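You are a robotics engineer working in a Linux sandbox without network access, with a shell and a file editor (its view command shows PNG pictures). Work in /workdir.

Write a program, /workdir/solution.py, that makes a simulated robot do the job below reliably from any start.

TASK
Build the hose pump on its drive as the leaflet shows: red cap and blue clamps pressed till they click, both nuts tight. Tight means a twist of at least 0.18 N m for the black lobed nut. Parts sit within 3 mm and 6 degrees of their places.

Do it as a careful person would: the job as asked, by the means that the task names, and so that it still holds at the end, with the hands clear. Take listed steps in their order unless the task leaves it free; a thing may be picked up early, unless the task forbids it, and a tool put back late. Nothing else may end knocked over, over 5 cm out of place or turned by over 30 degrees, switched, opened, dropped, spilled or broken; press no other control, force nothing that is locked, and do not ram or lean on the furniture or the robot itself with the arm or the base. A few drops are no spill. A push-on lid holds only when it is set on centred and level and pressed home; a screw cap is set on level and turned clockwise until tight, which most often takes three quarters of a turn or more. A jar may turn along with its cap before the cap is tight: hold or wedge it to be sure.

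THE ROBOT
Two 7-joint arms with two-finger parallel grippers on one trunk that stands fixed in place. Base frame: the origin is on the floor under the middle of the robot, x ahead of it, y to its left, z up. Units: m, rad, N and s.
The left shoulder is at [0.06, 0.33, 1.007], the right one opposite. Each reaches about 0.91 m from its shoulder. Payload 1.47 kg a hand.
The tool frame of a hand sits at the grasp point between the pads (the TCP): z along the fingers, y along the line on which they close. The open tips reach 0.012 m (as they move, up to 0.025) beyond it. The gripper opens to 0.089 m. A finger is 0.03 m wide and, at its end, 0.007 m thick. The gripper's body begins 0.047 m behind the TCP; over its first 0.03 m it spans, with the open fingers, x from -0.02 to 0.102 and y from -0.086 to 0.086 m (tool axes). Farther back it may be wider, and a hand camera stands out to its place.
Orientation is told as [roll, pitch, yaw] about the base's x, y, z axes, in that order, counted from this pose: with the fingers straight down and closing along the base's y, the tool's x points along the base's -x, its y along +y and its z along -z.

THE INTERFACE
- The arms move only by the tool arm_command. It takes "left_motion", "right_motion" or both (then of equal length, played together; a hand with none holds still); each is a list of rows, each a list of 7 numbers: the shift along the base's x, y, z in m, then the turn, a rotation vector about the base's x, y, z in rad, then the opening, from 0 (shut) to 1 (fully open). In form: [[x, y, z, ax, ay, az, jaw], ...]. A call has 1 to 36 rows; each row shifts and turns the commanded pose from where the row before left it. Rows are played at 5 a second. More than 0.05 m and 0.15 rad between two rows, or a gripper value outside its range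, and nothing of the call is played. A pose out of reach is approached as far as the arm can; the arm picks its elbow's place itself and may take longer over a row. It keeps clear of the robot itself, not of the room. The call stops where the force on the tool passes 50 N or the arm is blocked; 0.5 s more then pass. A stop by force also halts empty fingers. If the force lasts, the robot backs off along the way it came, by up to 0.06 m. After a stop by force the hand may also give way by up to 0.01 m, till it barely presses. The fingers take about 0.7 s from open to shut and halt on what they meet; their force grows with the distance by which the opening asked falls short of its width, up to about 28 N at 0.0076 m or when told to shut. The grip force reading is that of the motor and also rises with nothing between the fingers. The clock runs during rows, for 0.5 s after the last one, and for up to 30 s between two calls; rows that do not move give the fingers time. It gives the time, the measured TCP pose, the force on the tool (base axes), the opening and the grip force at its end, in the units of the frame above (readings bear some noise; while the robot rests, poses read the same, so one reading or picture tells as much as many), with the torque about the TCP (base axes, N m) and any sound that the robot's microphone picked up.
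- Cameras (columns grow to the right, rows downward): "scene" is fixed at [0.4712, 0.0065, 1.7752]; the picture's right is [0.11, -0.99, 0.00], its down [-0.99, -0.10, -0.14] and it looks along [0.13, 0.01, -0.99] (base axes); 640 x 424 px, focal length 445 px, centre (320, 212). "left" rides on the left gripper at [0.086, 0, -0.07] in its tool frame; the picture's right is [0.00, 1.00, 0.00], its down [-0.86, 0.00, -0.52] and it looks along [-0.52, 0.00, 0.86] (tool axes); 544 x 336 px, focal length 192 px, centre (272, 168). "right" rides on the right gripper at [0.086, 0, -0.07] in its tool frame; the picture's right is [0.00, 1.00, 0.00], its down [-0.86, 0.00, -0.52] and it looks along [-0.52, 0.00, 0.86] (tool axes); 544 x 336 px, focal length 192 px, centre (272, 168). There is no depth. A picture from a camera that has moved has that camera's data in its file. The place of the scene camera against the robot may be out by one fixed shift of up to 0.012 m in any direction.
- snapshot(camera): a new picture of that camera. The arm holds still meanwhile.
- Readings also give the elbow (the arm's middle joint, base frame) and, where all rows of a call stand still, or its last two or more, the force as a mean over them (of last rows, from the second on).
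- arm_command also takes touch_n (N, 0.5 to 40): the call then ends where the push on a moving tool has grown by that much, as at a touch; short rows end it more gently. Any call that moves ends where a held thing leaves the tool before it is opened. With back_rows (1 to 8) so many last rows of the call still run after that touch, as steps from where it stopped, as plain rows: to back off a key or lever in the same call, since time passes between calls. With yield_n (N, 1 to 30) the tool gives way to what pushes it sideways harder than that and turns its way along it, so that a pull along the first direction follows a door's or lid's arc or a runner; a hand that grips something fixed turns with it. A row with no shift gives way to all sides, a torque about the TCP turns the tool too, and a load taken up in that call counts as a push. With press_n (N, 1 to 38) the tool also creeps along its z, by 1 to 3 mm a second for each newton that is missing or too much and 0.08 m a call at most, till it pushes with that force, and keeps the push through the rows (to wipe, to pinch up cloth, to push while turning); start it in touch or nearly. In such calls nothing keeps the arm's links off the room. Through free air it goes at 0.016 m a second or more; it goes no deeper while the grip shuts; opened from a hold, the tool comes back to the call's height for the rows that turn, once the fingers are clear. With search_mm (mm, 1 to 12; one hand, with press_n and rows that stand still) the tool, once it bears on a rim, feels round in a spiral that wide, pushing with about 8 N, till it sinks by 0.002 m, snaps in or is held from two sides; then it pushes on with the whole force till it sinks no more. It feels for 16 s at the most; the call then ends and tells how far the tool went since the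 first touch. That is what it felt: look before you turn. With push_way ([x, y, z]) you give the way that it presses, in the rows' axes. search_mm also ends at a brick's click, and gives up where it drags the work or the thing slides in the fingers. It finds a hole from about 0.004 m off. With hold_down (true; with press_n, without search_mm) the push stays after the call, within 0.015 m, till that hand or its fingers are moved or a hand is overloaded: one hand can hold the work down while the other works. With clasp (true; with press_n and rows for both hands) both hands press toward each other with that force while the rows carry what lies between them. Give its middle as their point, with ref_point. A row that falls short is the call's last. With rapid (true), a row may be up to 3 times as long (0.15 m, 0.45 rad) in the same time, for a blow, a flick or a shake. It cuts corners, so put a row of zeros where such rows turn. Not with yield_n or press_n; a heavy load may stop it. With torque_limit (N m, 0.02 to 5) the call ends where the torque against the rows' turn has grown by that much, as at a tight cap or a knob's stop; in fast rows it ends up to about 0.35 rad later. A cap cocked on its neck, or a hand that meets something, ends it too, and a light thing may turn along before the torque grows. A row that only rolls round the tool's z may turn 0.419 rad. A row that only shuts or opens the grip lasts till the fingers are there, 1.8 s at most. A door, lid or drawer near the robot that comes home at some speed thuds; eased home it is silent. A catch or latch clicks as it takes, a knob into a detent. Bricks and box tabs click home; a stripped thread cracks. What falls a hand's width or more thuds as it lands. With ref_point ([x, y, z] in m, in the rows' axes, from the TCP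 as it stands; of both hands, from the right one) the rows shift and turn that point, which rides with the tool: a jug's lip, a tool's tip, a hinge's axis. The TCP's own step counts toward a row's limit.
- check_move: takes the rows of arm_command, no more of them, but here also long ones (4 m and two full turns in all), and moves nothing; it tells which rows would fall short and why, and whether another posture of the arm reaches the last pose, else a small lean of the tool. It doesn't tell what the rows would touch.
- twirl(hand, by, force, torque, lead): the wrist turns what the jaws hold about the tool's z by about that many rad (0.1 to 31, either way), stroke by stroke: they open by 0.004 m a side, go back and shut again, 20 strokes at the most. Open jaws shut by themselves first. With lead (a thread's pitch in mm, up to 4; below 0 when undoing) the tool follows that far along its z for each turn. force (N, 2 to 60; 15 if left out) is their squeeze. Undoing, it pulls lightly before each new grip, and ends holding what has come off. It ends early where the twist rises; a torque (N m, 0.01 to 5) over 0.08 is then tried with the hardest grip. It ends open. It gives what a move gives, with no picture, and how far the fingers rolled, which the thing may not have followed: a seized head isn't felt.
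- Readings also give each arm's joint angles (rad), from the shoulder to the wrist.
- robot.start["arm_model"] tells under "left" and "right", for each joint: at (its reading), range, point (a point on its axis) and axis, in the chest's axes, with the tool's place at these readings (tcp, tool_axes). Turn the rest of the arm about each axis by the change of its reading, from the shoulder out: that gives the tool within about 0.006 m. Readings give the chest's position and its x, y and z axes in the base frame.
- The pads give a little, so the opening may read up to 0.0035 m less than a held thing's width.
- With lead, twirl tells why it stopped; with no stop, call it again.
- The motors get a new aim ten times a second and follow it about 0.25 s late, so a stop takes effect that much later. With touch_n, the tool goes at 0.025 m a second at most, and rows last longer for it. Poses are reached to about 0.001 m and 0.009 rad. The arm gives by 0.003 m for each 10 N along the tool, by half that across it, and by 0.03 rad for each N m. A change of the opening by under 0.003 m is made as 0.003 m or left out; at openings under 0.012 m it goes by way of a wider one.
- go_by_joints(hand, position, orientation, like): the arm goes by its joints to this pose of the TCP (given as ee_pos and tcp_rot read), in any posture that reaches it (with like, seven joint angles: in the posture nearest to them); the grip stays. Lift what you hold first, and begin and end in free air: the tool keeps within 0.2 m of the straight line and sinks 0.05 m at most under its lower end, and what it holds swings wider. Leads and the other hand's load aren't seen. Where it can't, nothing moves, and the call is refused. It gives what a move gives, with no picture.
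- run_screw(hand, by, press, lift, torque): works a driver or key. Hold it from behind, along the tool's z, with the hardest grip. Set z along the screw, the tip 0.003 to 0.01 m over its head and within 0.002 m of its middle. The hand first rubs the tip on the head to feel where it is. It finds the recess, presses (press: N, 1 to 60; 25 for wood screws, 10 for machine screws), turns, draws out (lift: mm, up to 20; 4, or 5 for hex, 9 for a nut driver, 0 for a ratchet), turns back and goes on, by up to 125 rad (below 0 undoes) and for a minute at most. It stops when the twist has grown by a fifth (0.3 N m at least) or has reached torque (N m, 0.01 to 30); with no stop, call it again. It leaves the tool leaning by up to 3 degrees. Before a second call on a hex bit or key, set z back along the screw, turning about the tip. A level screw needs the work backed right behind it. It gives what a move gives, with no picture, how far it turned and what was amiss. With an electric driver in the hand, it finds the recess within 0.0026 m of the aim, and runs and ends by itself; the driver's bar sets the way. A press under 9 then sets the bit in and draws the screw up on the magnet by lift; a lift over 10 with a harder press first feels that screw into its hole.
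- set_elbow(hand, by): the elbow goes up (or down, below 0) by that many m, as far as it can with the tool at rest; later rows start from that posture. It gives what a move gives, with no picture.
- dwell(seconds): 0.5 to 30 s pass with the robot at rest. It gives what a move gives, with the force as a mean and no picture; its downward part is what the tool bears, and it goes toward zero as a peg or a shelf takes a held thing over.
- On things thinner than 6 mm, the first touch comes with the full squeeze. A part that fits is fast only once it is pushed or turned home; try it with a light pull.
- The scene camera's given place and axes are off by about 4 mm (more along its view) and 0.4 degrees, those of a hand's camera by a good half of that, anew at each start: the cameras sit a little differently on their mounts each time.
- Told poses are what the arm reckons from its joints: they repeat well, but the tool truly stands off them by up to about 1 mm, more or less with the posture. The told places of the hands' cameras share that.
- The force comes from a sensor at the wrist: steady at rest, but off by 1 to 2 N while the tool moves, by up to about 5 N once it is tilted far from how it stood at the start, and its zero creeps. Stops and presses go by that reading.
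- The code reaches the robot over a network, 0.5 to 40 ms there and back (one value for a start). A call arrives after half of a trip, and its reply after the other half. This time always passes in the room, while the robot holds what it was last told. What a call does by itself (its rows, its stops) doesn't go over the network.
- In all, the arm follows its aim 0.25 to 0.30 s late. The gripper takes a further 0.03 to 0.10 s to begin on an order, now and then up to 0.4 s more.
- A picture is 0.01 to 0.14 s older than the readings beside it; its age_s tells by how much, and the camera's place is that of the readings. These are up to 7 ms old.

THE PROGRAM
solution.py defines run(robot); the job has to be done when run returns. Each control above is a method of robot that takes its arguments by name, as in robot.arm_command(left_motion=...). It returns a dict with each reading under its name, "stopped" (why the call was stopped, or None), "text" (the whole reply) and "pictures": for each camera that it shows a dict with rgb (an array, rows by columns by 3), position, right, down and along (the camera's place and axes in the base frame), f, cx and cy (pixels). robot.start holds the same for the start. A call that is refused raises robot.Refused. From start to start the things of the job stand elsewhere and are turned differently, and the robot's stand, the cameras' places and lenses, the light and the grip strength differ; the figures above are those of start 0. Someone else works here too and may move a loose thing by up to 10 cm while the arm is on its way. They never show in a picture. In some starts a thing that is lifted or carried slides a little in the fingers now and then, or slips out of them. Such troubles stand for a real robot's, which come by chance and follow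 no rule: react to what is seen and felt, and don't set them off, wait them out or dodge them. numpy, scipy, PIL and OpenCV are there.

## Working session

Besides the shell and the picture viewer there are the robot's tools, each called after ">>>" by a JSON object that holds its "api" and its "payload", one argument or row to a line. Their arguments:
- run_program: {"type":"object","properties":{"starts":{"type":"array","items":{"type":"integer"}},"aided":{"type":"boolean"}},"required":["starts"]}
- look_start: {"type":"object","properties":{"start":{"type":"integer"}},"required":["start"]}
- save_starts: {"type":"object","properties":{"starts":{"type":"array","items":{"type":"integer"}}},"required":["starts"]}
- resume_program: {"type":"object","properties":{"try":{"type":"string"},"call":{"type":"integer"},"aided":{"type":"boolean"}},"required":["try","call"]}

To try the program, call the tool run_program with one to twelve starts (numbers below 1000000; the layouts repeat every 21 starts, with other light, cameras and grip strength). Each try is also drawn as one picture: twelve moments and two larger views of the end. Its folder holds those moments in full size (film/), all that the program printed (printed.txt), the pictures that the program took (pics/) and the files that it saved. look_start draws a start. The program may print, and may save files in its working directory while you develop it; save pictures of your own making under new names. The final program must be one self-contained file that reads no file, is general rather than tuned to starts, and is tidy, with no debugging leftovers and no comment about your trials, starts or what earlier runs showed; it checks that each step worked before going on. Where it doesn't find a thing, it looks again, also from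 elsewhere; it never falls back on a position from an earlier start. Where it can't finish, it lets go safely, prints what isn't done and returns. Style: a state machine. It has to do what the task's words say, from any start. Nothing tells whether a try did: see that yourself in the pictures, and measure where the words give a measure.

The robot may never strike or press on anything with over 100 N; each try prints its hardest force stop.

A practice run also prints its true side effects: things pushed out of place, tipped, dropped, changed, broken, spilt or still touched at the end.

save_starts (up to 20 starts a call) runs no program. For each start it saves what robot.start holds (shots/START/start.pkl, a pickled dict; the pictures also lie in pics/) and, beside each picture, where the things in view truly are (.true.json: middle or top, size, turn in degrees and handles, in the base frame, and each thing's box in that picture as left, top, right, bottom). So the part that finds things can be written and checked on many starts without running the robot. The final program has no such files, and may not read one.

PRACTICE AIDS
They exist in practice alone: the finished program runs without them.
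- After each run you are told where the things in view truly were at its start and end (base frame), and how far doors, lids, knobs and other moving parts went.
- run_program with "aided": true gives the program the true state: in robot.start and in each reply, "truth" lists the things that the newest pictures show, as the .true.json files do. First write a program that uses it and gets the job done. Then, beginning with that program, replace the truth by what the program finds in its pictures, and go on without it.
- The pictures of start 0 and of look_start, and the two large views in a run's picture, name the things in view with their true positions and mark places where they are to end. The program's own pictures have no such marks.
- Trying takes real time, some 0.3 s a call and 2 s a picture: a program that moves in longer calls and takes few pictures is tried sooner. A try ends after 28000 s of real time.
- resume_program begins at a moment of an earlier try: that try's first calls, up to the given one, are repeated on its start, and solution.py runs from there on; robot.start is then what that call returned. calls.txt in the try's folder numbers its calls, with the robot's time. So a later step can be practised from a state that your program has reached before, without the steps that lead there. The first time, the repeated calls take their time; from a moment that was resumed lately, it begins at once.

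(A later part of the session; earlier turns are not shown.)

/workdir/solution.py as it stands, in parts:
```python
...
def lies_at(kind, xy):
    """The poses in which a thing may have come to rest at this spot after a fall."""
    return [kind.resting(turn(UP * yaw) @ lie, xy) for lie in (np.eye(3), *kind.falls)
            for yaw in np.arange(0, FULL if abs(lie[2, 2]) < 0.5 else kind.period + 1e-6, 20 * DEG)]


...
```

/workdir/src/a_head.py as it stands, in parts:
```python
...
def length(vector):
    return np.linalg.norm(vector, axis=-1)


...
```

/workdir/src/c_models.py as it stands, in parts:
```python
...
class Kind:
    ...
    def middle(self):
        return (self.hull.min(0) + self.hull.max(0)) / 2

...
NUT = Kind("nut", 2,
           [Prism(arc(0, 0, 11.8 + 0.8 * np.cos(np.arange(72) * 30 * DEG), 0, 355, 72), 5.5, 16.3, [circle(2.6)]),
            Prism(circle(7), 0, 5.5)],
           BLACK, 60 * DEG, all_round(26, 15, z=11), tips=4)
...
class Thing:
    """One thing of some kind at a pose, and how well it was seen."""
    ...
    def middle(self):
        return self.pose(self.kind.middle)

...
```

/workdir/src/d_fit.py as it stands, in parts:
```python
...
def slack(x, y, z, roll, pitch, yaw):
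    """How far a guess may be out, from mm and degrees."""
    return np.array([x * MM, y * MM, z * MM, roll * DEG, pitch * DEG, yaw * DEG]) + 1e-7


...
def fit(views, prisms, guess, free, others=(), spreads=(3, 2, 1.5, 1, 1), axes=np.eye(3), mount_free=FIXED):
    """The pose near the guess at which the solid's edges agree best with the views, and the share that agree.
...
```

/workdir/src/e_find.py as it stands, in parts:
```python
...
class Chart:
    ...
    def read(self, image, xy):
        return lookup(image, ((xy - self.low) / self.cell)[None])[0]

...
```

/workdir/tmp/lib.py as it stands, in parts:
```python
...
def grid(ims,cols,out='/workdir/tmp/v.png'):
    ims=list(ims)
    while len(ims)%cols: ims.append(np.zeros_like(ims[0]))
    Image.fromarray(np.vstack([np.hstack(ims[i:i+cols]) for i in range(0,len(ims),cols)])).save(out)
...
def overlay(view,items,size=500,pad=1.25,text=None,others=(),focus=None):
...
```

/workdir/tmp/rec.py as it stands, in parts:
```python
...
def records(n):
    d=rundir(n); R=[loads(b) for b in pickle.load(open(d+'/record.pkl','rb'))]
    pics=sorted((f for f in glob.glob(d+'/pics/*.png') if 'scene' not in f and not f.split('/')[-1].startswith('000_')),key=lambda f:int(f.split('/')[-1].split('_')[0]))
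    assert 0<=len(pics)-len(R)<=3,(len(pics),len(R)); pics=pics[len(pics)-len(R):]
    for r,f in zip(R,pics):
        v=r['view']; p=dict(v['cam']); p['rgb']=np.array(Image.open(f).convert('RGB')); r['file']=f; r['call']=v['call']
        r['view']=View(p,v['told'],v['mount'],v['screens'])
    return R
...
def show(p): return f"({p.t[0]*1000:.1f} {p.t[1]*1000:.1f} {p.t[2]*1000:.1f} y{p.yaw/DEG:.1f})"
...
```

```bash
cd /workdir; cat src/h_job.py
```

```text
# ---------------------------------------------------------------- the job, as a state machine

HAND_MOUNT_FREE = slack(3, 3, 3, 0.4, 0.4, 0.4)
SCENE_MOUNT_FREE = slack(8, 8, 3, 0.1, 0.1, 0.3)
LOOKOUTS = [("left", -30), ("left", 0), ("right", 20), ("right", -5)]
MAX_TRIES = 30
STROKE = 0.05
SEATED, NUT_STARTED = 2.5 * MM, 8 * MM
SLIDES = [(0, 0), (4, 0), (9, 0), (-4, 0), (0, 9), (0, -9)]
NUT_TURN = 38.0


class Job:
    """Each state is a method that returns the next state."""

    def __init__(self, robot):
        self.robot = robot
        self.left, self.right = Arm(robot, "left"), Arm(robot, "right")
        self.bench = Bench(self.left, self.right)
        self.scene, self.scene_mount = None, Pose()
        self.plan, self.surveyed, self.unfound, self.tries = None, False, 0, 0

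    def run(self, state):
        while state:
            try:
                state = state()
            except (Setback, self.robot.Refused) as setback:
                print(f"Setback: {setback}.")
                self.tries += 1
                state = self.recover if self.tries < MAX_TRIES else self.give_up

    @property
    def step(self):
        return next((step for step in STEPS if step not in self.bench.built), None)

    @property
    def seat(self):
        return self.bench.seat(self.step, self.plan.seat)

    def take_turn(self, arm):
        (self.right if arm is self.left else self.left).park()
        return arm

    # measuring

    def look_round(self, arm, hover, opening, quarters):
        """Pictures from a pose, with the hand rolled by quarter turns and last unrolled."""
        points = self.bench.points()

        def free(pose, angle):
            return (abs(arm.twist(pose) - angle) < MAX_TWIST
                    and all(arm.room(spun(pose, angle * k / 4), opening, points) > 6 * MM for k in range(1, 5)))

        for rise in np.arange(0, 0.1, 0.02):
            pose = arm.pulled_in(hover.shifted(UP * rise))
            angles = sorted((angle for angle in (-QUARTER, QUARTER, -HALF, HALF) if free(pose, angle)),
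                            key=lambda angle: (abs(angle), abs(arm.twist(pose) - angle)))[:quarters]
            if angles:
                break
        angles = sorted(angles, key=abs)[::-1] + [0.0]
        arm.opening = opening
        if arm.load:
            arm.carry(spun(pose, angles[0]), points)
        elif pose.lean > 3.1:
            arm.travel(spun(pose, angles[0]))
        else:
            arm.travel(pose)
            arm.spin(angles[0])
        views = [arm.look()]
        for before, angle in zip(angles, angles[1:]):
            arm.spin(angle - before)
            views.append(arm.look())
        return views

    def refine(self, arm, views, thing):
        """Fits a thing to several views. The first time, that also shows how the camera sits on this hand."""
        mount_free = FIXED if arm.calibrated or len(views) < 3 else HAND_MOUNT_FREE
        free = slack(4, 4, 2 if mount_free is FIXED else 0.3, 0, 0, 4)
        spreads = (2, 1.5, 1, 1, 1) if arm.calibrated else (8, 6, 4, 3, 2, 1.5, 1, 1, 1)
        pose, thing.score = fit(views, *thing.solid, free, self.bench.solids(without=thing), spreads, mount_free=mount_free)
        thing.pose = pose.shifted(UP * (thing.pose.t[2] - pose.t[2]))
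        if mount_free is not FIXED and thing.score > SEEN:
            arm.mount, arm.calibrated = views[0].mount, True
        return thing.score > 0.3

    def locate_drive(self, views):
        """Measures the drive, and the rotor on it, from the left hand."""
        bench = self.bench
        if not (any(bench.follow_drive(view, 0.25) for view in views[::-1])
                and self.refine(self.left, views, bench.drive)):
            raise Setback("the drive is not where it was")
        if self.step and self.step.on_rotor:
            square = bench.square_rotor()
            guesses = [bench.drive.pose @ square.turned(UP * play * DEG) for play in (-5, 0, 5)]
            rotor, _ = best_of(views, ROTOR.prisms + ROLLERS_ON_ROTOR[:len(bench.built) - 1], guesses,
                               slack(0.5, 0.5, 1.5, 0, 0, 5), [bench.drive.solid])
            rotor = bench.drive.pose.inverse() @ rotor
            bench.built[STEPS[0]] = Pose.level(*rotor.t[:2], square.t[2], rotor.yaw)

    def note_hold(self):
        """Sees how the part looks in the fingers while it still rests on the bench."""
        grip, arm = self.plan.grip, self.plan.grip.arm
        grip.seen, _ = fit([arm.own_view(arm.look())], grip.kind.prisms, grip.held, slack(1.5, 1, 1.5, 0.5, 1, 4))
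        if grip.kind.large:
            up = arm.pose.R[2]
            grip.held = grip.seen.shifted(up * (up @ (grip.held.t - grip.seen.t)))

    def check_hold(self, view):
        """Sees whether the part has slid in the fingers. Only a large part shows well enough for finer changes."""
        grip, arm = self.plan.grip, self.plan.grip.arm
        views, prisms = [arm.own_view(view)], grip.kind.prisms
        guesses = [grip.seen.shifted(-arm.pose.R[2] * down * MM).turned(Y * pitch * DEG, np.zeros(3))
                   for down, pitch in SLIDES]
        slid, slid_support = best_of(views, prisms, guesses, slack(0.7, 0.5, 3, 0.5, 4, 3))
        kept, support = fit(views, prisms, grip.seen, slack(0.7, 0.7, 0.7, 0.5, 1, 2))
        has_slid = slid_support > max(support + 0.15, SEEN)
        if has_slid or grip.kind.large:
            seen = slid if has_slid else kept
            grip.held, grip.seen = seen @ grip.seen.inverse() @ grip.held, seen

    def height(self):
        """How far the held part is over its seat."""
        return self.left.pose.t[2] - self.plan.grip.tool_at(self.seat).t[2]

    def seen_seated(self):
        """Whether a picture from between the open fingers shows the part in its seat."""
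        kind, seat = self.step.kind, self.seat
        aside = at_height((self.plan.grip.in_hand(self.left.pose).pose.t - seat.t)[:2], 0.0)
        guesses = [seat.shifted(shift + UP * rise).turned(UP * yaw * DEG) for shift, rise, yaw in
                   product((0, aside), np.arange(0, self.step.entry + 4 * MM, 4 * MM), (0, 20, 40) if kind is NUT else [0])]
        pose, support = best_of([self.left.look()], kind.prisms, guesses, slack(0.7, 0.7, 3, 0.5, 0.5, 4),
                                self.bench.solids())
        return support > 0.22 and pose.t[2] - seat.t[2] < 4 * MM

    # states: finding things

    def survey(self):
        """Clears the scene camera's view and looks for what the parts stand among."""
        bench = self.bench
        self.left.park()
        self.right.park()
        picture = self.robot.snapshot(camera="scene")["pictures"]["scene"]
        axes = Rotation.from_matrix(np.array([picture["right"], picture["down"], picture["along"]]).T).as_matrix()
        self.scene = View(picture, Pose(axes, picture["position"]), self.scene_mount)
        bench.find_setting(self.scene)
        if bench.follow_drive(self.scene, 1.0):
            return self.measure_drive
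        self.scene = None
        return self.search

    def measure_drive(self):
        arm = self.take_turn(self.left)
        over = at_height(self.bench.drive.pose.t[:2], TRAVEL_Z + 0.03)
        hover = tool_pose(over, bearing(over - arm.shoulder))
        self.locate_drive(self.look_round(arm, hover, JAW, 1 if arm.calibrated else 3))
        return self.take_stock if self.scene else self.choose

    def take_stock(self):
        """Corrects the scene camera's place by the measured drive, and finds the parts in its picture."""
        bench, view, self.scene = self.bench, self.scene, None
        _, support = fit([view], *bench.drive.solid, FIXED, bench.solids(without=bench.drive), (6, 4, 3, 2, 1.5, 1),
                         mount_free=SCENE_MOUNT_FREE)
        if support > SEEN:
            self.scene_mount = view.mount
        view.mount = self.scene_mount
        bench.find_setting(view)
        bench.observe(view, WORK_LOW, WORK_HIGH, bench.doubted)
        return self.search

    def search(self):
        """Looks for whatever is missing with the hands' cameras, from several places."""
        bench = self.bench
        for name, azimuth in LOOKOUTS:
            if bench.drive and not bench.missing(*PARTS):
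                break
            arm = self.take_turn(getattr(self, name))
            spot = at_height((arm.shoulder + 0.6 * heading(azimuth * DEG))[:2], 0.96)
            for view in self.look_round(arm, tool_pose(spot, azimuth * DEG), JAW, 3):
                if bench.drive is None:
                    bench.follow_drive(view, 1.0)
                bench.observe(view, spot[:2] - 0.3, spot[:2] + 0.3)
        self.surveyed, self.unfound = True, bench.missing(*PARTS)
        if self.unfound:
            bench.doubted.clear()
        return self.choose

    # states: deciding

    def choose(self):
        bench = self.bench
        self.tries += 1
        if self.tries > MAX_TRIES:
            return self.give_up
        if self.step is None:
            return self.finish
        if bench.drive is None or bench.front is None:
            raise Setback("the drive or the bench's edge is not to be seen")
        if not self.left.calibrated:
            return self.measure_drive
        if not self.surveyed or bench.missing(*PARTS) > self.unfound:
            return self.survey
        self.plan = bench.plan_for(self.step)
        if self.plan is None:
            self.tries += MAX_TRIES // 5
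            raise Setback(f"no way is found to fetch the {self.step.kind.name}")
        return self.approach

    # states: taking and leaving

    def approach(self):
        """Looks at the thing from over it, and checks that the planned grip still fits."""
        plan, bench = self.plan, self.bench
        thing, grip, arm = plan.thing, plan.grip, self.take_turn(plan.grip.arm)
        opening, expected = grip.width + GAP_TO_TAKE, Thing(thing.kind, thing.pose)
        with bench.attempt(grip):
            views = self.look_round(arm, grip.tool.shifted(UP * HOVER), opening, 1 if arm.calibrated else 2)
        if thing is bench.drive:
            self.locate_drive(views)
        else:
            bench.observe(views[-1], expected.middle[:2] - 0.14, expected.middle[:2] + 0.14)
            if thing in bench.loose and thing.kind in bench.upset:
                bench.check_lie(views, thing)
            if thing in bench.loose and not self.refine(arm, views, thing):
                bench.loose.remove(thing)
            if thing not in bench.loose:
                bench.doubted.append(expected.middle)
                return self.choose
        if length(thing.middle - expected.middle) > 0.015 or thing.up @ expected.up < 0.9:
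            return self.choose
        plan.grip = grip = grip.renewed(thing)
        if not arm.reaches(grip.tool, strain=1) or arm.room(grip.tool, opening, bench.points(without=thing)) < 2 * MM:
            bench.failed_grips.append(grip)
            return self.choose
        return self.grasp

    def grasp(self):
        thing, grip, arm = self.plan.thing, self.plan.grip, self.plan.grip.arm
        with self.bench.attempt(grip):
            arm.move(arm.pulled_in(grip.tool.shifted(UP * HOVER)), grip.tool.shifted(UP * (HOVER - 0.01)), step=0.02)
            arm.raise_elbow()
            if arm.lower([(arm.pose.t[2] - grip.tool.t[2], 4 * MM)], touch=6):
                raise Setback(f"the fingers met something at the {thing.kind.name}")
            arm.set_jaws(0)
            if abs(arm.width - grip.width) > 3 * MM:
                arm.release(GAP_TO_TAKE)
                raise Setback(f"the fingers missed the {thing.kind.name}")
        grip.shut_on(thing, arm.pose)
        if thing is self.bench.drive:
            return self.drag
        arm.load = grip
        self.bench.loose.remove(thing)
        self.note_hold()
        return self.set_down if self.plan.seat is None else self.align

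    def drag(self):
        """Slides the drive by its shaft, no farther in one stroke than the shaft stays between the pads."""
        arm, drive = self.left, self.bench.drive
        shift = at_height((self.plan.goal.t - drive.pose.t)[:2], 0.0)
        stroke = unit(shift) * min(length(shift) + 0.012, STROKE)
        try:
            arm.move(arm.pose.shifted(stroke), step=5 * MM)
        finally:
            arm.release(GAP_TO_TAKE)
        drive.pose = drive.pose.shifted(0.7 * stroke)
        arm.move(arm.pose.shifted(UP * 0.06), step=0.02)
        return self.measure_drive

    def set_down(self):
        bench, plan = self.bench, self.plan
        thing, grip, arm, goal = plan.thing, plan.grip, plan.grip.arm, plan.goal
        arm.carry(grip.tool_at(goal).shifted(UP * CARRY_HEIGHT), bench.points())
        self.check_hold(arm.look())
        arm.move(grip.tool_at(goal).shifted(UP * CARRY_HEIGHT), step=0.01)
        arm.lower([(arm.pose.t[2] - grip.tool_at(goal).t[2] - 8 * MM, 4 * MM), (12 * MM, 1 * MM)], touch=3)
        if arm.pose.t[2] - grip.tool_at(goal).t[2] > 9 * MM:
            bench.doubted.append(goal.t)
            raise Setback(f"something lies where the {thing.kind.name} was to go")
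        thing.pose = thing.kind.resting(goal.R, grip.in_hand(arm.pose).middle[:2])
        bench.loose.append(thing)
        arm.release(GAP_TO_TAKE)
        arm.move(arm.pose.shifted(UP * HOVER), step=0.02)
        return self.choose

    # states: building

    def align(self):
        """Brings the part over its seat, measuring both on the way down."""
        bench, arm, grip, step = self.bench, self.left, self.plan.grip, self.step
        top = max(thing.hull[:, 2].max() for thing in bench.assembly())
        rise = top + 8 * MM - Thing(step.kind, self.seat).hull[:, 2].min()
        views = self.look_round(arm, grip.tool_at(self.seat).shifted(UP * rise), 0, 1)
        self.locate_drive(views)
        self.check_hold(views[-1])
        if not arm.reaches(grip.tool_at(self.seat), strain=1):
            raise Setback(f"the seat of the {step.kind.name} is out of reach")
        for _ in range(2):
            over = grip.tool_at(self.seat).shifted(UP * (step.entry + 5 * MM))
            arm.move(Pose(over.R, at_height(over.t[:2], arm.pose.t[2])), over, step=0.015)
            views.append(arm.look())
            self.locate_drive(views)
            self.check_hold(views[-1])
        arm.move(grip.tool_at(self.seat).shifted(UP * (step.entry + 4 * MM)))
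        return self.insert

    def insert(self):
        """Lowers the part till it touches; where that is too early, feels round for the way in."""
        arm, step = self.left, self.step
        arm.clicked = False
        arm.lower([(self.height() - step.entry + 4 * MM, 1 * MM), (step.entry - 7 * MM, 3 * MM), (6 * MM, 1 * MM)], touch=5)
        if self.height() > (NUT_STARTED if step.kind is NUT else SEATED):
            arm.feel_in()
        if step.kind is NUT:
            return self.start_nut
        if self.height() > SEATED:
            arm.lower([(self.height() + 2 * MM, 2 * MM)], touch=8)
        if self.height() > 2 * SEATED:
            return self.withdraw
        if step.kind is PLATE:
            self.bench.built[STEPS[0]] = self.bench.square_rotor()
            arm.spin(wrap(arm.pose.yaw - self.plan.grip.tool_at(self.seat).yaw))
        arm.release(GAP_TO_LEAVE)
        if step.kind in (CAP, CLAMP):
            return self.press
        if self.seen_seated():
            return self.leave
        arm.take_again(self.plan.grip)
        return self.withdraw

    def withdraw(self):
        """Lifts a part that did not go in; it is set down and taken anew."""
        self.left.move(self.left.pose.shifted(UP * (self.step.entry + 0.015 - self.height())), step=GENTLE)
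        raise Setback(f"the {self.step.kind.name} did not go into its seat")

    def press(self):
        """Makes a part click home, or takes it again."""
        arm, grip = self.left, self.plan.grip
        left_at = arm.pose
        if arm.clicked or arm.press_home(Thing(self.step.kind, self.seat), grip.tool_at(self.seat).R):
            return self.leave
        arm.move(Pose(left_at.R, at_height(left_at.t[:2], arm.pose.t[2] + 0.012)), step=GENTLE)
        arm.set_jaws(grip.width + GAP_TO_LEAVE)
        arm.lower([(arm.pose.t[2] - left_at.t[2], 3 * MM)], touch=6)
        arm.take_again(grip)
        return self.withdraw

    def start_nut(self):
        """Turns the nut onto the thread. The fingers stay shut till a light pull shows that it has caught."""
        arm = self.left
        for _ in range(3):
            arm.spin(0.6)
            if arm.held_fast():
                return self.tighten
            arm.spin(-0.6)
            arm.lower([(self.height() - 4 * MM, 1 * MM)], touch=5)
            arm.feel_in()
        return self.withdraw

    def tighten(self):
        """Runs the nut down its stud till the twist rises; asks for less twist if the pads slip on it."""
        arm, rolled, torque = self.left, 0.0, 0.26
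        arm.load = None
        for _ in range(7):
            turned, stopped = arm.twirl(max(NUT_TURN + 6 - rolled, 5), torque)
            rolled += turned
            if arm.width < self.plan.grip.width / 2:
                raise Setback("the nut is no longer between the fingers")
            if stopped:
                if "torque asked" in stopped and (abs(rolled - NUT_TURN) < 4 or self.seen_seated()):
                    return self.leave
                break
            if rolled > NUT_TURN + 5:
                torque = max(torque - 0.03, 0.2)
        return self.unscrew

    def unscrew(self):
        """Takes off a nut that did not come tight on the cover."""
        arm, grip = self.left, self.plan.grip
        for _ in range(4):
            arm.twirl(-31, 0.4)
            if arm.width < grip.width + 3 * MM:
                arm.take_again(grip)
                return self.withdraw
        return self.give_up

    def leave(self):
        bench, arm, step = self.bench, self.left, self.step
        bench.built[step] = step.seats[self.plan.seat]
        bench.failed_grips.clear()
        self.tries = 0
        arm.move(arm.pose.shifted(UP * 0.06), step=GENTLE)
        return self.press_again if arm.popped and step.kind in (CAP, CLAMP, TRACK) else self.choose

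    def press_again(self):
        """Something was heard to come unclipped: presses the clipped parts again, and sees that they are there."""
        bench, arm = self.bench, self.left
        arm.popped = False
        for step in [step for step in bench.built if step.kind in (CAP, CLAMP)]:
            part = Thing(step.kind, bench.drive.pose @ bench.built[step])
            clicked = arm.press_home(part, arm.pose.R)
            arm.move(arm.overhead(arm.pose).shifted(UP * 0.01), step=GENTLE)
            if clicked:
                break
            colour, share = arm.look().colour(part)
            if share > 0.2 and colour < 0.3:
                del bench.built[step]
                bench.upset.add(step.kind)
        return self.choose

    # states: troubles and the end

    def recover(self):
        """Gets the hands clear, sets down what they hold, and looks at everything again."""
        self.surveyed = False
        if self.plan and self.plan.thing.kind.falls:
            self.bench.upset.add(self.plan.thing.kind)
        for arm in (self.left, self.right):
            if not arm.parked:
                arm.move(arm.overhead(arm.pose), step=0.02)
            if arm.load:
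                self.plan = first(first(self.bench.placings(self.plan.thing, arm.load, ring)) for ring in RINGS)
                if self.plan is None:
                    raise Setback("there is no room to set the part down")
                return self.set_down
        return self.survey

    def give_up(self):
        with suppress(Setback, self.robot.Refused):
            if self.recover() == self.set_down:
                self.set_down()
        with suppress(Setback, self.robot.Refused):
            self.finish()
        print("Not done:", ", ".join(step.kind.name for step in STEPS if step not in self.bench.built))

    def finish(self):
        self.left.park()
        self.right.park()


def run(robot):
    job = Job(robot)
    job.run(job.survey)
```

```bash
cd /workdir; cat tmp/x1.py; echo ------; cat tmp/x2.py; echo ------; cat tmp/build.py; echo -----; cat tmp/dev_tail.py; echo ----; cat tmp/sheet.py; echo ----; cat tmp/rec.py; echo ---; cat tmp/lib.py
```

```text
TK={'pump drive':DRIVE,'cream pump track':TRACK,'black pump rotor':ROTOR,'orange roller':ROLLER,'silver rotor plate':PLATE,'clear pump cover':COVER,'red rotor cap':CAP,'blue tube clamp':CLAMP,'black lobed nut':NUT}
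def true_of(rob,thing):
    c=[t for t in (rob.truth or []) if TK.get(t['name']) is thing.kind]
    h=thing.hull; m=(h.min(0)+h.max(0))/2
    if not c: return None,None
    t=min(c,key=lambda t:length(np.array(t['centre'])-m)); return np.array(t['centre'])-m,t
def tstr(rob,thing,R=np.eye(3)):
    d,t=true_of(rob,thing)
    return '' if d is None else f"TRUE{np.round(d@R*1000,1)} tilt {t['tilt']}"
_ld=Job.locate_drive
def ld(self,views):
    b=self.bench; p=b.drive.pose; _ld(self,views); d=b.drive
    if length(p.t-d.pose.t)>1*MM or d.score<0.6: print('      drive',show(d.pose),f'{d.score:.2f} moved',delta(p,d.pose),tstr(self.robot,d))
Job.locate_drive=ld
_rf=Job.refine
def rf(self,arm,views,thing):
    c=arm.calibrated; p=thing.pose; r=_rf(self,arm,views,thing)
    if thing.kind is not DRIVE: print('      refine',show(thing.pose),f'{thing.score:.2f}',tstr(self.robot,thing))
    if arm.calibrated and not c: print('      mount',delta(Pose(),arm.mount))
    return r
Job.refine=rf
_ch=Job.check_hold
def ch(self,view):
    g=self.plan.grip; h=g.held; c=g.kind.middle
    before=tstr(self.robot,g.in_hand(g.arm.pose),g.arm.pose.R)
    _ch(self,view); m=length(g.held(g.kind.hull)-h(g.kind.hull)).max()
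    print('      hold','SLID' if m>2*MM else '',(g.held(c)-h(c))*1000,h.turn_to(g.held)/DEG,before)
Job.check_hold=ch
_ss=Job.seen_seated; _bo=best_of
def best_of(*a):
    global LAST
    LAST=_bo(*a); return LAST
def ss(self):
    r=_ss(self); pose,support=LAST
    print('      seated',r,delta(self.seat,pose),f'{support:.2f} height {self.height()*1000:.1f}',tstr(self.robot,Thing(self.step.kind,self.seat)))
    return r
Job.seen_seated=ss
_tr=Arm.travel
def tr(self,goal):
    if self.load: print('      HIGH PATH')
    return _tr(self,goal)
Arm.travel=tr
_pl=Arm.play
def pl(self,rows,**o):
    r=_pl(self,rows,**o); j=self.robot.job
    if o and j.dev_state=='insert': print('      off seat',delta(j.plan.grip.tool_at(j.seat),self.pose))
    return r
Arm.play=pl
_ob=Bench.observe
def ob(self,view,low,high,doubted=()):
    was={t:t.pose for t in self.loose}; _ob(self,view,low,high,doubted)
    out=[f'lost {t.kind.name}{show(p)}' for t,p in was.items() if t not in self.loose]+[f'new {t.kind.name}{show(t.pose)}{t.score:.2f}' for t in self.loose if t not in was and was]+[f'moved {t.kind.name}{delta(was[t],t.pose)}' for t in self.loose if t in was and length(was[t].t-t.pose.t)>8*MM]
    if out or self.missing(*PARTS): print('      observe',*out,'missing',[k.name for k in PARTS if self.missing(k)])
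Bench.observe=ob
_rc=Job.recover
def rc(self):
    r=_rc(self)
    for t in self.robot.truth or []:
        if t['name'] in TK and t['tilt'] not in (0,90): print('      truth',t['name'],t['centre'],t['tilt'])
    return r
rc.__name__='recover'; Job.recover=rc
_nh=Job.note_hold
def nh(self):
    g=self.plan.grip; h=g.held; c=g.kind.middle; _nh(self); a=g.arm
    print('      noted',(g.seen(c)-h(c))*1000,h.turn_to(g.seen)/DEG,f'elbow short {(a.posture(a.pose)[-1][2]-a.elbow[2])*1000:.0f}',a.joints if g.tilt>0.4 else '')
Job.note_hold=nh
_ld2=Job.locate_drive
def ld2(self,views):
    _ld2(self,views); b=self.bench
    if self.step and self.step.on_rotor and len(views)==4: print('      rotor',delta(b.square_rotor(),b.built[STEPS[0]]))
Job.locate_drive=ld2
_hf=Arm.held_fast
def hf(self):
    j=self.robot.job; h=j.height(); r=_hf(self); print(f'      caught {r} height {h*1000:.1f} -> {j.height()*1000:.1f}'); return r
Arm.held_fast=hf
_sj=Arm.set_jaws
def sj(self,opening):
    _sj(self,opening); j=self.robot.job
    if j.dev_state=='grasp' and opening==0 and abs(self.width-j.plan.grip.width)>3*MM:
        self.robot.snapshot(camera='scene'); print(f'      MISSED width {self.width*1000:.1f}',tstr(self.robot,j.plan.thing))
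Arm.set_jaws=sj
------
# drop test: topples small parts on purpose and lets the job stand them up again
exec_x1=True
import random
TEST=[STEPS[i] for i in (11,6,1,11,7,6,11,1)]
Job.step=property(lambda self: TEST[0] if TEST else None)
Bench.on_drive=lambda self,step,pose: STEPS[0].seats[0]@pose if step.on_rotor else pose
_plf=Bench.plan_for
DROPPED=[None]
def plf(self,step):
    things=[t for t in self.loose if t.kind is step.kind]
    if DROPPED[0] is not None and things: things=[min(things,key=lambda t:length(t.middle-DROPPED[0]))]
    else: things=sorted(things,key=lambda t:length(t.middle-self.left.shoulder))
    return first(self.route(t,step,d) for d in range(3) for t in things)
Bench.plan_for=plf
def align(self):
    arm,b,thing=self.left,self.bench,self.plan.thing
    if DROPPED[0] is not None:
        print('RESULT',thing.kind.name,tstr(self.robot,thing))
        arm.release(GAP_TO_TAKE); b.loose.append(thing); arm.move(arm.pose.shifted(UP*HOVER),step=0.02)
        TEST.pop(0); DROPPED[0]=None; self.tries=0
        return self.choose
    rng=random.Random(self.robot.n)
    xy=Chart((0.45,-0.1),(0.66,0.55),0.01).xy.reshape(-1,2)
    room=np.minimum(cKDTree(b.points()[:,:2]).query(xy)[0],0.8*b.front.inverse()(at_height(xy,0.0))[:,0])
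    room[length(xy-arm.shoulder[:2])>0.62]=0
    spot=at_height(xy[room.argmax()],0.83)
    az=bearing(spot-arm.shoulder)
    arm.carry(tool_pose(spot,az),b.points())
    arm.move(tool_pose(spot,az,rng.uniform(35,60)*DEG).shifted(-UP*rng.uniform(0.0,0.04)),step=0.02)
    arm.release(GAP_TO_TAKE); DROPPED[0]=spot
    self.robot.dwell(seconds=2)
    raise Setback('dropped for the test')
Job.align=align; wrap_state('align')
_cl=Bench.check_lie
def cl(self,views,thing):
    u=thing.up; _cl(self,views,thing); rob=self.left.robot
    print('      lie',thing.kind.name,u,'->',thing.up,tstr(rob,thing))
Bench.check_lie=cl
_gu=Job.give_up
def gu(self):
    if TEST:
        print('RESULT GAVE UP',TEST[0].kind.name); TEST.pop(0); DROPPED[0]=None; self.tries=0
        return self.recover
    return None
gu.__name__='give_up'; Job.give_up=gu
MAX_TRIES=12
------
import sys, glob, pickle, base64, zlib, re, argparse
ap=argparse.ArgumentParser(); ap.add_argument('--final',action='store_true'); ap.add_argument('--resume',nargs=2); ap.add_argument('--stop',default='False'); ap.add_argument('--verbose',action='store_true'); ap.add_argument('--extra'); ap.add_argument('--out',default='/workdir/solution.py')
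a=ap.parse_args()
src=''.join(open(f).read() for f in sorted(glob.glob('/workdir/src/[a-z]_*.py')))
if not a.final:
    job=src[src.index('class Job'):]
    names=set(re.findall(r'self\.(\w+)\b(?!\()',job))&set(re.findall(r'    def (\w+)\(self\)',job))-{'step','seat'}
    head=f"\nSTATE_NAMES={sorted(names)}\nVERBOSE={a.verbose}\nSTOP=lambda job,name: {a.stop}\n"
    if a.resume:
        rs=(a.resume[0]+':*').split(':'); d=glob.glob(f'/workdir/runs/{int(rs[0]):03d}_start{rs[1]}')[0]; n,name,b=pickle.load(open(d+'/check.pkl','rb'))[int(a.resume[1])]
        head+=f"RESUME_CALL={n}\nRESUME_STATE={name!r}\nRESUME={base64.b64encode(zlib.compress(b))!r}\n"; print('try',d.split('/')[-1],'call',n,name)
    else: head+="RESUME_CALL=0\nRESUME=None\n"
    src+=head+open('/workdir/tmp/dev_tail.py').read().replace('\nEXTRA\n','\n'+(open(a.extra).read() if a.extra else '')+'\n')
compile(src,'solution.py','exec'); open(a.out,'w').write(src); print(len(src.split('\n')),'lines')
-----

# ================================================================ development tail
import re, pickle, io, base64, sys, time, traceback, zlib
np.set_printoptions(precision=2, suppress=True, linewidth=200)
G = globals()
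KINDS = {k.name: k for k in (DRIVE, LEAFLET, BENCH) + PARTS}
class Rob:
    def __init__(s, robot, n=0):
        s.r, s.n, s.start, s.Refused, s.t, s.truth, s.job = robot, n, robot.start, robot.Refused, 0, robot.start.get('truth'), None
    def __getattr__(s, name):
        f = getattr(s.r, name)
        def call(**kw):
            s.n += 1
            r = f(**kw)
            s.t = r.get('time', s.t)
            if r.get('truth'): s.truth = r['truth']
            opts = {k: v for k, v in kw.items() if not k.endswith('_motion')}
            hand = 'right' if 'right_motion' in kw or kw.get('hand') == 'right' else 'left'
            if name == 'snapshot':
                for c, p in r['pictures'].items(): p['call'] = s.n
            extra = [l for l in r['text'].split('\n') if l and not any(l.startswith(k) for k in ('left_', 'right_', 'time', 'chest', 'left joints', 'right joints'))]
            if name != 'snapshot' and (VERBOSE or opts or r['stopped']):
                rows = kw.get(hand + '_motion')
                print(f"   [{s.n}] {s.t:.0f}s {hand[0]} {name if rows is None else len(rows)} {opts if name!='go_by_joints' else ''} p={np.array(r[hand+'_ee_pos'])*1000} F={np.array(r[hand+'_contact_force'])} Tz={r[hand+'_ft_torque'][2]:.2f} w={r[hand+'_width']*1000:.1f}", re.sub(r'stopped in row (\d+) \(\w+ hand\): the force on the tool changed.*', r'TOUCH \1', ' | '.join(extra))[:420])
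            return r
        return call
class Pk(pickle.Pickler):
    def persistent_id(s, o):
        if isinstance(o, Kind): return ('kind', o.name)
        if isinstance(o, Step): return ('step', STEPS.index(o))
        if isinstance(o, Rob): return ('robot',)
        if isinstance(o, Prism): return ('prism', [l / MM for l in o.loops], o.z0 / MM, o.z1 / MM)
        if isinstance(o, type) and G.get(o.__name__) is o and o.__module__ == Pose.__module__: return ('class', o.__name__)
    def reducer_override(s, o):
        if isinstance(o, View):
            return (dict, ([('is_view', 1), ('call', o.picture.get('call')), ('cam', {k: v for k, v in o.picture.items() if k != 'rgb'}), ('told', o.told), ('mount', o.mount), ('screens', o.screens)],))
        return NotImplemented
class Un(pickle.Unpickler):
    def persistent_load(s, p):
        if p[0] == 'prism': return Prism(p[1][0], p[2], p[3], [h[::-1] for h in p[1][1:]])
        return {'kind': lambda: KINDS[p[1]], 'step': lambda: STEPS[p[1]], 'robot': lambda: s.robot, 'class': lambda: G[p[1]]}[p[0]]()
def dumps(o):
    b = io.BytesIO(); Pk(b).dump(o); return b.getvalue()
def loads(b, robot=None):
    u = Un(io.BytesIO(b)); u.robot = robot; return u.load()
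def show(p): return f"({p.t[0]*1000:.1f} {p.t[1]*1000:.1f} {p.t[2]*1000:.1f} y{p.yaw/DEG:.1f})"
def delta(a, b): return f"[{(b.t-a.t)*1000} {a.turn_to(b)/DEG}]"
RECORD = []
_look = Arm.look
def look(self):
    v = _look(self); job = self.robot.job
    RECORD.append(dumps(dict(view=v, arm=self.name, tool=self.pose, width=self.width, load=self.load and (self.load.kind, self.load.held), state=job.dev_state, step=job.step, things=job.bench.things(), thing=job.plan and job.plan.thing)))
    return v
Arm.look = look
STATES = [n for n in STATE_NAMES]
def wrap_state(name):
    f = getattr(Job, name)
    def g(self, *a):
        rob = self.robot; rob.job = self; self.dev_state = name
        CHECK.append((rob.n, name, dumps(self)))
        p = self.plan
        info = f"{p.thing.kind.name} {show(p.thing.pose)} {p.grip.arm.name} tilt {p.grip.tilt/DEG:.0f} twist {p.grip.arm.twist(p.grip.tool)/DEG:.0f} -> {'seat' if p.seat is not None else show(p.goal)}" if p and name == 'approach' else ''
        if name not in ('choose',): print(f"#{len(CHECK)-1} call {rob.n} t={rob.t:.0f} {name} {info}", flush=True)
        if STOP(self, name): raise SystemExit
        return f(self, *a)
    g.__name__ = name
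    setattr(Job, name, g)
CHECK = []
for _n in STATES: wrap_state(_n)
EXTRA
def run(robot):
    rob = Rob(robot, RESUME_CALL); t0 = time.time(); out = sys.stdout; sys.stdout = open('log.txt', 'w')
    try:
        if RESUME:
            job = loads(zlib.decompress(base64.b64decode(RESUME)), rob); job.left.note(robot.start) if 'left_ee_pos' in robot.start else None
            rob.job = job
            job.run(getattr(job, RESUME_STATE))
        else:
            job = Job(rob); job.run(job.survey)
    except SystemExit:
        pass
    except Exception:
        traceback.print_exc(file=sys.stdout)
    sys.stdout.close(); sys.stdout = out; text = open('log.txt').read().split('\n')
    print(' / '.join(l[:70] for l in text if l.startswith(('Setback', 'Not done')) or 'Error' in l)[:500])
    print('calls', rob.n, 'sim', rob.t, 'real', round(time.time() - t0))
    pickle.dump(CHECK, open('check.pkl', 'wb')); pickle.dump(RECORD, open('record.pkl', 'wb'))
----
# sheet.py RUN START call_from call_to [arm] : contact sheet of the hand pictures
exec(open('/workdir/tmp/rec.py').read())
from PIL import ImageDraw
a=sys.argv; R=[r for r in records((int(a[1]),int(a[2]))) if int(a[3])<=r['call']<=int(a[4]) and (len(a)<6 or r['state'] in a[5:])]
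n=len(R); c=4 if n>6 else 3; s=0.75 if c==4 else 1
w,h=int(544*s),int(336*s)
im=Image.new('RGB',(w*c,h*((n+c-1)//c)))
for i,r in enumerate(R):
    p=Image.open(r['file']).convert('RGB').resize((w,h)); ImageDraw.Draw(p).text((4,4),f"{r['call']} {r['state']} {r['arm']}",fill=(255,255,0)); im.paste(p,(w*(i%c),h*(i//c)))
im.save('/workdir/tmp/v1.png'); print(n)
----
exec(open('/workdir/tmp/lib.py').read())
import io
G=globals()
KINDS = {k.name: k for k in (DRIVE, LEAFLET, BENCH) + PARTS}
class Un(pickle.Unpickler):
    def persistent_load(s, p):
        if p[0] == 'prism': return Prism(p[1][0], p[2], p[3], [h[::-1] for h in p[1][1:]])
        return {'kind': lambda: KINDS[p[1]], 'step': lambda: STEPS[p[1]], 'robot': lambda: None, 'class': lambda: G[p[1]]}[p[0]]()
def loads(b): return Un(io.BytesIO(b)).load()
def rundir(n): return glob.glob(f'/workdir/runs/{n:03d}_*' if isinstance(n,int) else '/workdir/runs/%03d_start%d'%n)[0]
def records(n):
    d=rundir(n); R=[loads(b) for b in pickle.load(open(d+'/record.pkl','rb'))]
    pics=sorted((f for f in glob.glob(d+'/pics/*.png') if 'scene' not in f and not f.split('/')[-1].startswith('000_')),key=lambda f:int(f.split('/')[-1].split('_')[0]))
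    assert 0<=len(pics)-len(R)<=3,(len(pics),len(R)); pics=pics[len(pics)-len(R):]
    for r,f in zip(R,pics):
        v=r['view']; p=dict(v['cam']); p['rgb']=np.array(Image.open(f).convert('RGB')); r['file']=f; r['call']=v['call']
        r['view']=View(p,v['told'],v['mount'],v['screens'])
    return R
def checks(n): return pickle.load(open(rundir(n)+'/check.pkl','rb'))
def show(p): return f"({p.t[0]*1000:.1f} {p.t[1]*1000:.1f} {p.t[2]*1000:.1f} y{p.yaw/DEG:.1f})"
def delta(a, b): return f"[{np.round((b.t-a.t)*1000,2)} {np.round(a.turn_to(b)/DEG,2)}]"
---
import pickle, sys, json, glob, time
from PIL import Image
for _f in sorted(glob.glob('/workdir/src/[a-z]_*.py')): exec(compile(open(_f).read(),_f,'exec'))
np.set_printoptions(precision=4,suppress=True,linewidth=160)
def grid(ims,cols,out='/workdir/tmp/v.png'):
    ims=list(ims)
    while len(ims)%cols: ims.append(np.zeros_like(ims[0]))
    Image.fromarray(np.vstack([np.hstack(ims[i:i+cols]) for i in range(0,len(ims),cols)])).save(out)
def told_of(p): return Pose(Rotation.from_matrix(np.array([p["right"], p["down"], p["along"]], float).T).as_matrix(), p["position"])
def overlay(view,items,size=500,pad=1.25,text=None,others=(),focus=None):
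    uvs=[]
    for shape,pose in items:
        e=Edges(view,shape,pose,[it for it in items if it[1] is not pose]+list(others)); uvs.append(view.project(pose(e.points)))
    a=np.vstack(uvs if focus is None else [uvs[k] for k in focus])
    if len(a)==0: a=np.array([[0,0],[544,336.]])
    c=(a.min(0)+a.max(0))/2; h=(a.max(0)-a.min(0)).max()/2*pad+2; s=size/(2*h)
    M=np.array([[s,0,size/2-s*c[0]],[0,s,size/2-s*c[1]]])
    im=cv2.warpAffine(view.rgb,M,(size,size),flags=cv2.INTER_CUBIC)
    for k,uv in enumerate(uvs):
        for p in uv: cv2.circle(im,tuple(np.round(((p-c)*s+size/2)*16).astype(int)),12,[(0,255,0),(255,0,255),(0,255,255)][k%3],-1,cv2.LINE_AA,4)
    if text: cv2.putText(im,text,(4,14),0,0.5,(255,255,0),1)
    return im
KIND={'pump drive':DRIVE,'cream pump track':TRACK,'black pump rotor':ROTOR,'orange roller':ROLLER,'silver rotor plate':PLATE,'clear pump cover':COVER,'red rotor cap':CAP,'blue tube clamp':CLAMP,'black lobed nut':NUT}
OFF={DRIVE:4,TRACK:-7.3,COVER:-7.5}
def true_things(T):
    out=[]
    for t in T:
        if t['name'] not in KIND: continue
        k=KIND[t['name']]
        out.append(Thing(k,Pose.level(*t['centre'][:2],.74,t['yaw']*DEG+(HALF if k is CLAMP else 0))@Pose(t=(0,OFF.get(k,0)*MM,0))))
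        out[-1].raw=t
    return out
def shot(s,cam='scene'):
    st=pickle.load(open(f'/workdir/shots/{s}/start.pkl','rb')); p=st['pictures'][cam]
    T={}
    for c in ['scene','left','right']:
        for t in json.load(open(f'/workdir/shots/{s}/pics/000_{c}.true.json'))['things']: T[(t['name'],tuple(t['centre']))]=t
    return st,View(p,told_of(p)),true_things(T.values())
```

```bash
cd /workdir; for s in 207 210; do echo == $s; grep -v '^   \[' runs/032_start$s/log.txt | cut -c1-220 | head -70; done
```

```text
== 207
#0 call 0 t=0 survey 
#1 call 3 t=7 measure_drive 
      mount [[-0.4   0.43  0.82] [-0.01 -0.13 -0.2 ]]
      drive (662.8 93.9 740.0 y175.8) 0.74 moved [[2.43 5.61 0.  ] [ 0.   -0.   -0.12]] TRUE[ 0.   0.2 -0.2] tilt 0
#2 call 9 t=22 take_stock 
#3 call 9 t=22 search 
#5 call 9 t=22 approach nut (528.5 -95.4 740.0 y30.7) left tilt 0 twist -2 -> seat
      refine (529.1 -94.0 740.0 y28.4) 0.78 TRUE[-0.2 -0.4 -0.2] tilt 0
#6 call 13 t=36 grasp 
      noted [-0.71  0.03 -0.25] [ 0.03  0.51 -0.47] elbow short 15 
#7 call 17 t=41 align 
Setback: dropped for the test.
#8 call 22 t=56 recover 
      truth black lobed nut [0.645, 0.545, 0.784] 48
#9 call 23 t=59 survey 
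#10 call 25 t=64 measure_drive 
#11 call 29 t=74 take_stock 
      observe new nut(698.2 558.0 751.4 y-176.6)0.64 missing []
#12 call 29 t=74 search 
#14 call 29 t=74 approach nut (698.2 558.0 751.4 y-176.6) left tilt 0 twist 73 -> (693.7 562.7 751.4 y-150.0)
      lie nut [0.06 1.   0.  ] -> [0.03 1.   0.  ] TRUE[-54.  -20.   32.6] tilt 48
      refine (698.4 557.2 751.4 y178.0) 0.22 TRUE[-54.1 -20.5  32.6] tilt 48
#16 call 33 t=85 survey 
#17 call 36 t=91 measure_drive 
#18 call 40 t=102 take_stock 
      observe new nut(583.4 227.9 751.4 y76.0)0.63 missing []
#19 call 40 t=102 search 
Setback: no way is found to fetch the nut.
#21 call 40 t=102 recover 
      truth black lobed nut [0.645, 0.545, 0.784] 48
#22 call 41 t=107 survey 
#23 call 44 t=115 measure_drive 
#24 call 48 t=125 take_stock 
#25 call 48 t=125 search 
Setback: no way is found to fetch the nut.
RESULT GAVE UP nut
#27 call 48 t=125 recover 
      truth black lobed nut [0.645, 0.545, 0.784] 48
#28 call 49 t=130 survey 
#29 call 52 t=139 measure_drive 
#30 call 56 t=149 take_stock 
#31 call 56 t=149 search 
Setback: no way is found to fetch the cap.
#33 call 56 t=149 recover 
      truth black lobed nut [0.645, 0.545, 0.784] 48
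#34 call 57 t=154 survey 
#35 call 60 t=162 measure_drive 
#36 call 64 t=172 take_stock 
#37 call 64 t=172 search 
Setback: no way is found to fetch the cap.
#39 call 64 t=172 recover 
      truth black lobed nut [0.645, 0.545, 0.784] 48
#40 call 65 t=177 survey 
#41 call 68 t=186 measure_drive 
#42 call 72 t=196 take_stock 
#43 call 72 t=196 search 
Setback: no way is found to fetch the cap.
RESULT GAVE UP cap
#45 call 72 t=196 recover 
      truth black lobed nut [0.645, 0.545, 0.784] 48
#46 call 73 t=200 survey 
#47 call 76 t=209 measure_drive 
Traceback (most recent call last):
  File "solution.py", line 1913, in run
    job = Job(rob); job.run(job.survey)
                    ~~~~~~~^^^^^^^^^^^^
  File "solution.py", line 1286, in run
    state = state()
  File "solution.py", line 1772, in g
    return f(self, *a)
== 210
#0 call 0 t=0 survey 
#1 call 3 t=7 measure_drive 
      mount [[-0.47 -1.   -3.89] [ 0.22 -0.3  -0.29]]
      drive (701.8 117.4 740.0 y-91.7) 0.73 moved [[ 5.25 -2.21  0.  ] [ 0.   -0.    0.02]] TRUE[-0.8 -0.5 -0.2] tilt 0
#2 call 9 t=22 take_stock 
#3 call 9 t=22 search 
#5 call 9 t=22 approach nut (568.2 102.1 740.0 y39.9) left tilt 0 twist 4 -> seat
      refine (569.1 102.7 740.0 y40.8) 0.75 TRUE[-0.1 -0.9 -0.1] tilt 0
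#6 call 13 t=37 grasp 
      noted [ 1.55  0.14 -2.23] [ 0.04  0.5  -0.21] elbow short 5 
#7 call 17 t=42 align 
Setback: dropped for the test.
#8 call 21 t=55 recover 
      truth black lobed nut [0.665, 0.524, 0.784] 48
#9 call 22 t=57 survey 
#10 call 24 t=63 measure_drive 
#11 call 28 t=73 take_stock 
      observe new nut(537.4 187.7 751.4 y-89.6)0.61 missing []
#12 call 28 t=73 search 
Setback: no way is found to fetch the nut.
#14 call 28 t=73 recover 
      truth black lobed nut [0.665, 0.524, 0.784] 48
#15 call 29 t=79 survey 
#16 call 31 t=84 measure_drive 
#17 call 35 t=94 take_stock 
#18 call 35 t=94 search 
Setback: no way is found to fetch the nut.
#20 call 35 t=94 recover 
      truth black lobed nut [0.665, 0.524, 0.784] 48
#21 call 36 t=99 survey 
#22 call 39 t=107 measure_drive 
#23 call 43 t=118 take_stock 
#24 call 43 t=118 search 
Setback: no way is found to fetch the nut.
RESULT GAVE UP nut
#26 call 43 t=118 recover 
      truth black lobed nut [0.665, 0.524, 0.784] 48
#27 call 44 t=122 survey 
#28 call 47 t=131 measure_drive 
#29 call 51 t=141 take_stock 
#30 call 51 t=141 search 
#32 call 51 t=141 approach cap (620.7 -4.2 740.0 y-6.9) left tilt 0 twist -51 -> seat
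      refine (621.9 -4.0 740.0 y2.0) 0.67 TRUE[-0.9 -0.   0.7] tilt 0
#33 call 55 t=150 grasp 
      noted [-2.69  0.05  0.98] [ 0.03  2.76 -0.02] elbow short 57 
#34 call 59 t=156 align 
Setback: dropped for the test.
#35 call 64 t=170 recover 
      truth black lobed nut [0.665, 0.524, 0.784] 48
#36 call 65 t=173 survey 
#37 call 68 t=180 measure_drive 
#38 call 72 t=190 take_stock 
      observe new cap(693.7 450.6 740.0 y-0.8)0.46 missing []
#39 call 72 t=190 search 
#41 call 72 t=190 approach cap (693.7 450.6 740.0 y-0.8) left tilt 0 twist 3 -> seat
      lie cap [0. 0. 1.] -> [ 0.2  -0.98 -0.  ] TRUE[ -72.7 -453.1   -1. ] tilt 0
      refine (692.5 455.4 748.0 y11.3) 0.72 TRUE[ -72.8 -453.1   -1. ] tilt 0
#43 call 76 t=200 approach cap (692.5 455.4 748.0 y11.3) left tilt 52 twist 92 -> (690.0 460.0 751.4 y30.0)
      lie cap [ 0.18 -0.98 -0.  ] -> [ 0.16 -0.99 -0.  ] TRUE[ -73.3 -451.8   -1. ] tilt 0
      refine (693.5 454.1 748.0 y9.8) 0.62 TRUE[ -73.6 -451.7   -1. ] tilt 0
#44 call 82 t=212 grasp 
      noted [ 0.27  0.03 -0.27] [-0.01  2.14  0.37] elbow short 7 [-0.03  1.13  0.27  1.06 -1.09  1.5   2.27]
#45 call 86 t=217 set_down 
      hold  [0. 0. 0.] [0. 0. 0.] TRUE[-269.6 -292.7  249.9] tilt 0
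#47 call 92 t=231 approach cap (690.0 460.4 740.3 y30.0) left tilt 0 twist 3 -> seat
      lie cap [ 0. -0.  1.] -> [ 0. -0.  1.] TRUE[ -68.7 -465.2    0.3] tilt 0
      refine (690.1 461.1 740.3 y46.3) 0.76 TRUE[ -69.1 -465.1    0.3] tilt 0
#48 call 97 t=243 grasp 
      noted [-1.25  0.11 -0.57] [0.04 0.69 0.  ] elbow short 47 
#49 call 101 t=250 align 
```

```bash
cd /workdir; python tmp/sheet.py 32 207 29 34; ls runs/032_start207/pics | head -40
```

```text
3
000_left.json
000_left.png
000_right.json
000_right.png
000_scene.json
000_scene.png
004_scene.json
004_scene.png
007_left.json
007_left.png
009_left.json
009_left.png
011_left.json
011_left.png
014_left.json
014_left.png
016_left.json
016_left.png
021_left.json
021_left.png
032_scene.json
032_scene.png
035_left.json
035_left.png
037_left.json
037_left.png
040_left.json
040_left.png
042_left.json
042_left.png
046_scene.json
046_scene.png
049_left.json
049_left.png
051_left.json
051_left.png
057_scene.json
057_scene.png
060_left.json
060_left.png
```

View /workdir/tmp/v1.png

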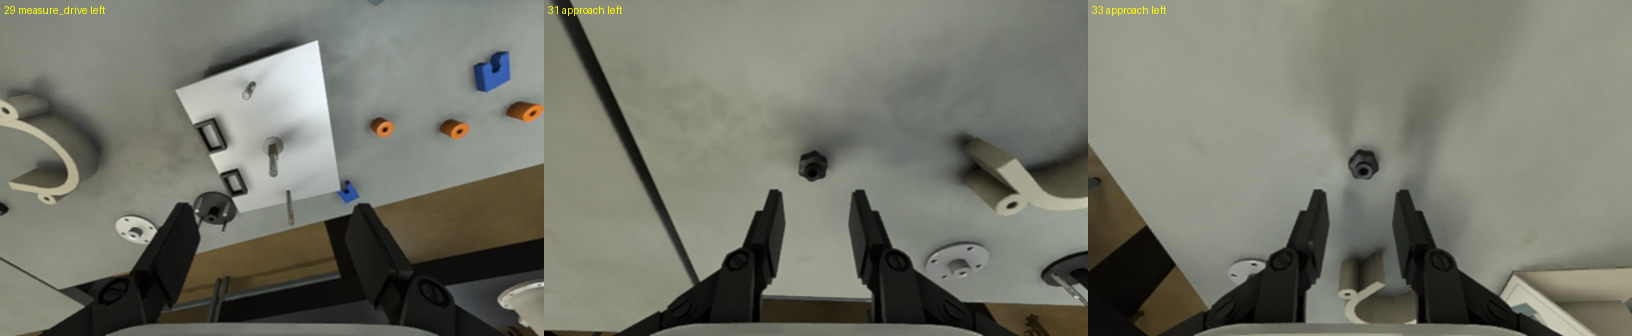

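```bash
cd /workdir; cat > tmp/t31.py <<'E'
exec(open('/workdir/tmp/rec.py').read())
R=[r for r in records((32,207)) if r['call'] in (31,33)]
views=[r['view'] for r in R]; th=R[0]['thing']
print(show(th.pose),th.middle)
others=[t.solid for t in R[0]['things'] if length(t.middle-th.middle)>0.01]
res=[]
for g in lies_at(NUT,th.middle[:2]):
    p,s=fit(views,NUT.prisms,g,slack(5,5,0,0,0,10),others,(2,1.5,1))
    p2,s2=fit(views,NUT.prisms,g,slack(8,8,0,0,0,10),others,(6,4,3,2,1.5,1))
    res.append((s2,s,np.round(g.R[:,2],1),Thing(NUT,p2).middle,p2))
res.sort(key=lambda r:-r[0])
for r in res[:6]: print(r[:4])
grid([overlay(v,[(NUT.prisms,res[0][4])],400) for v in views]+[overlay(v,[(NUT.prisms,th.pose)],400) for v in views],4)
E
python tmp/t31.py
```

```text
(698.2 558.0 751.4 y-176.6) [0.6981 0.5661 0.7514]
(np.float64(0.7027746566225521), np.float64(0.14488993016276602), array([ 0., -0., -1.]), array([0.6987, 0.5726, 0.7482]))
(np.float64(0.701340037866965), np.float64(0.20446872952342823), array([ 0., -0., -1.]), array([0.6989, 0.5722, 0.7482]))
(np.float64(0.5550270811906288), np.float64(0.20967765397827312), array([ 0., -0., -1.]), array([0.699 , 0.572 , 0.7482]))
(np.float64(0.34473550054914026), np.float64(0.21837829455356103), array([ 0., -0., -1.]), array([0.6987, 0.5705, 0.7481]))
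(np.float64(0.2679896755957044), np.float64(0.24161505757986854), array([ 0.3, -0.9,  0. ]), array([0.6973, 0.5693, 0.7514]))
(np.float64(0.24745926030165247), np.float64(0.1473513809249976), array([0.9, 0.5, 0. ]), array([0.6977, 0.57  , 0.7514]))
```

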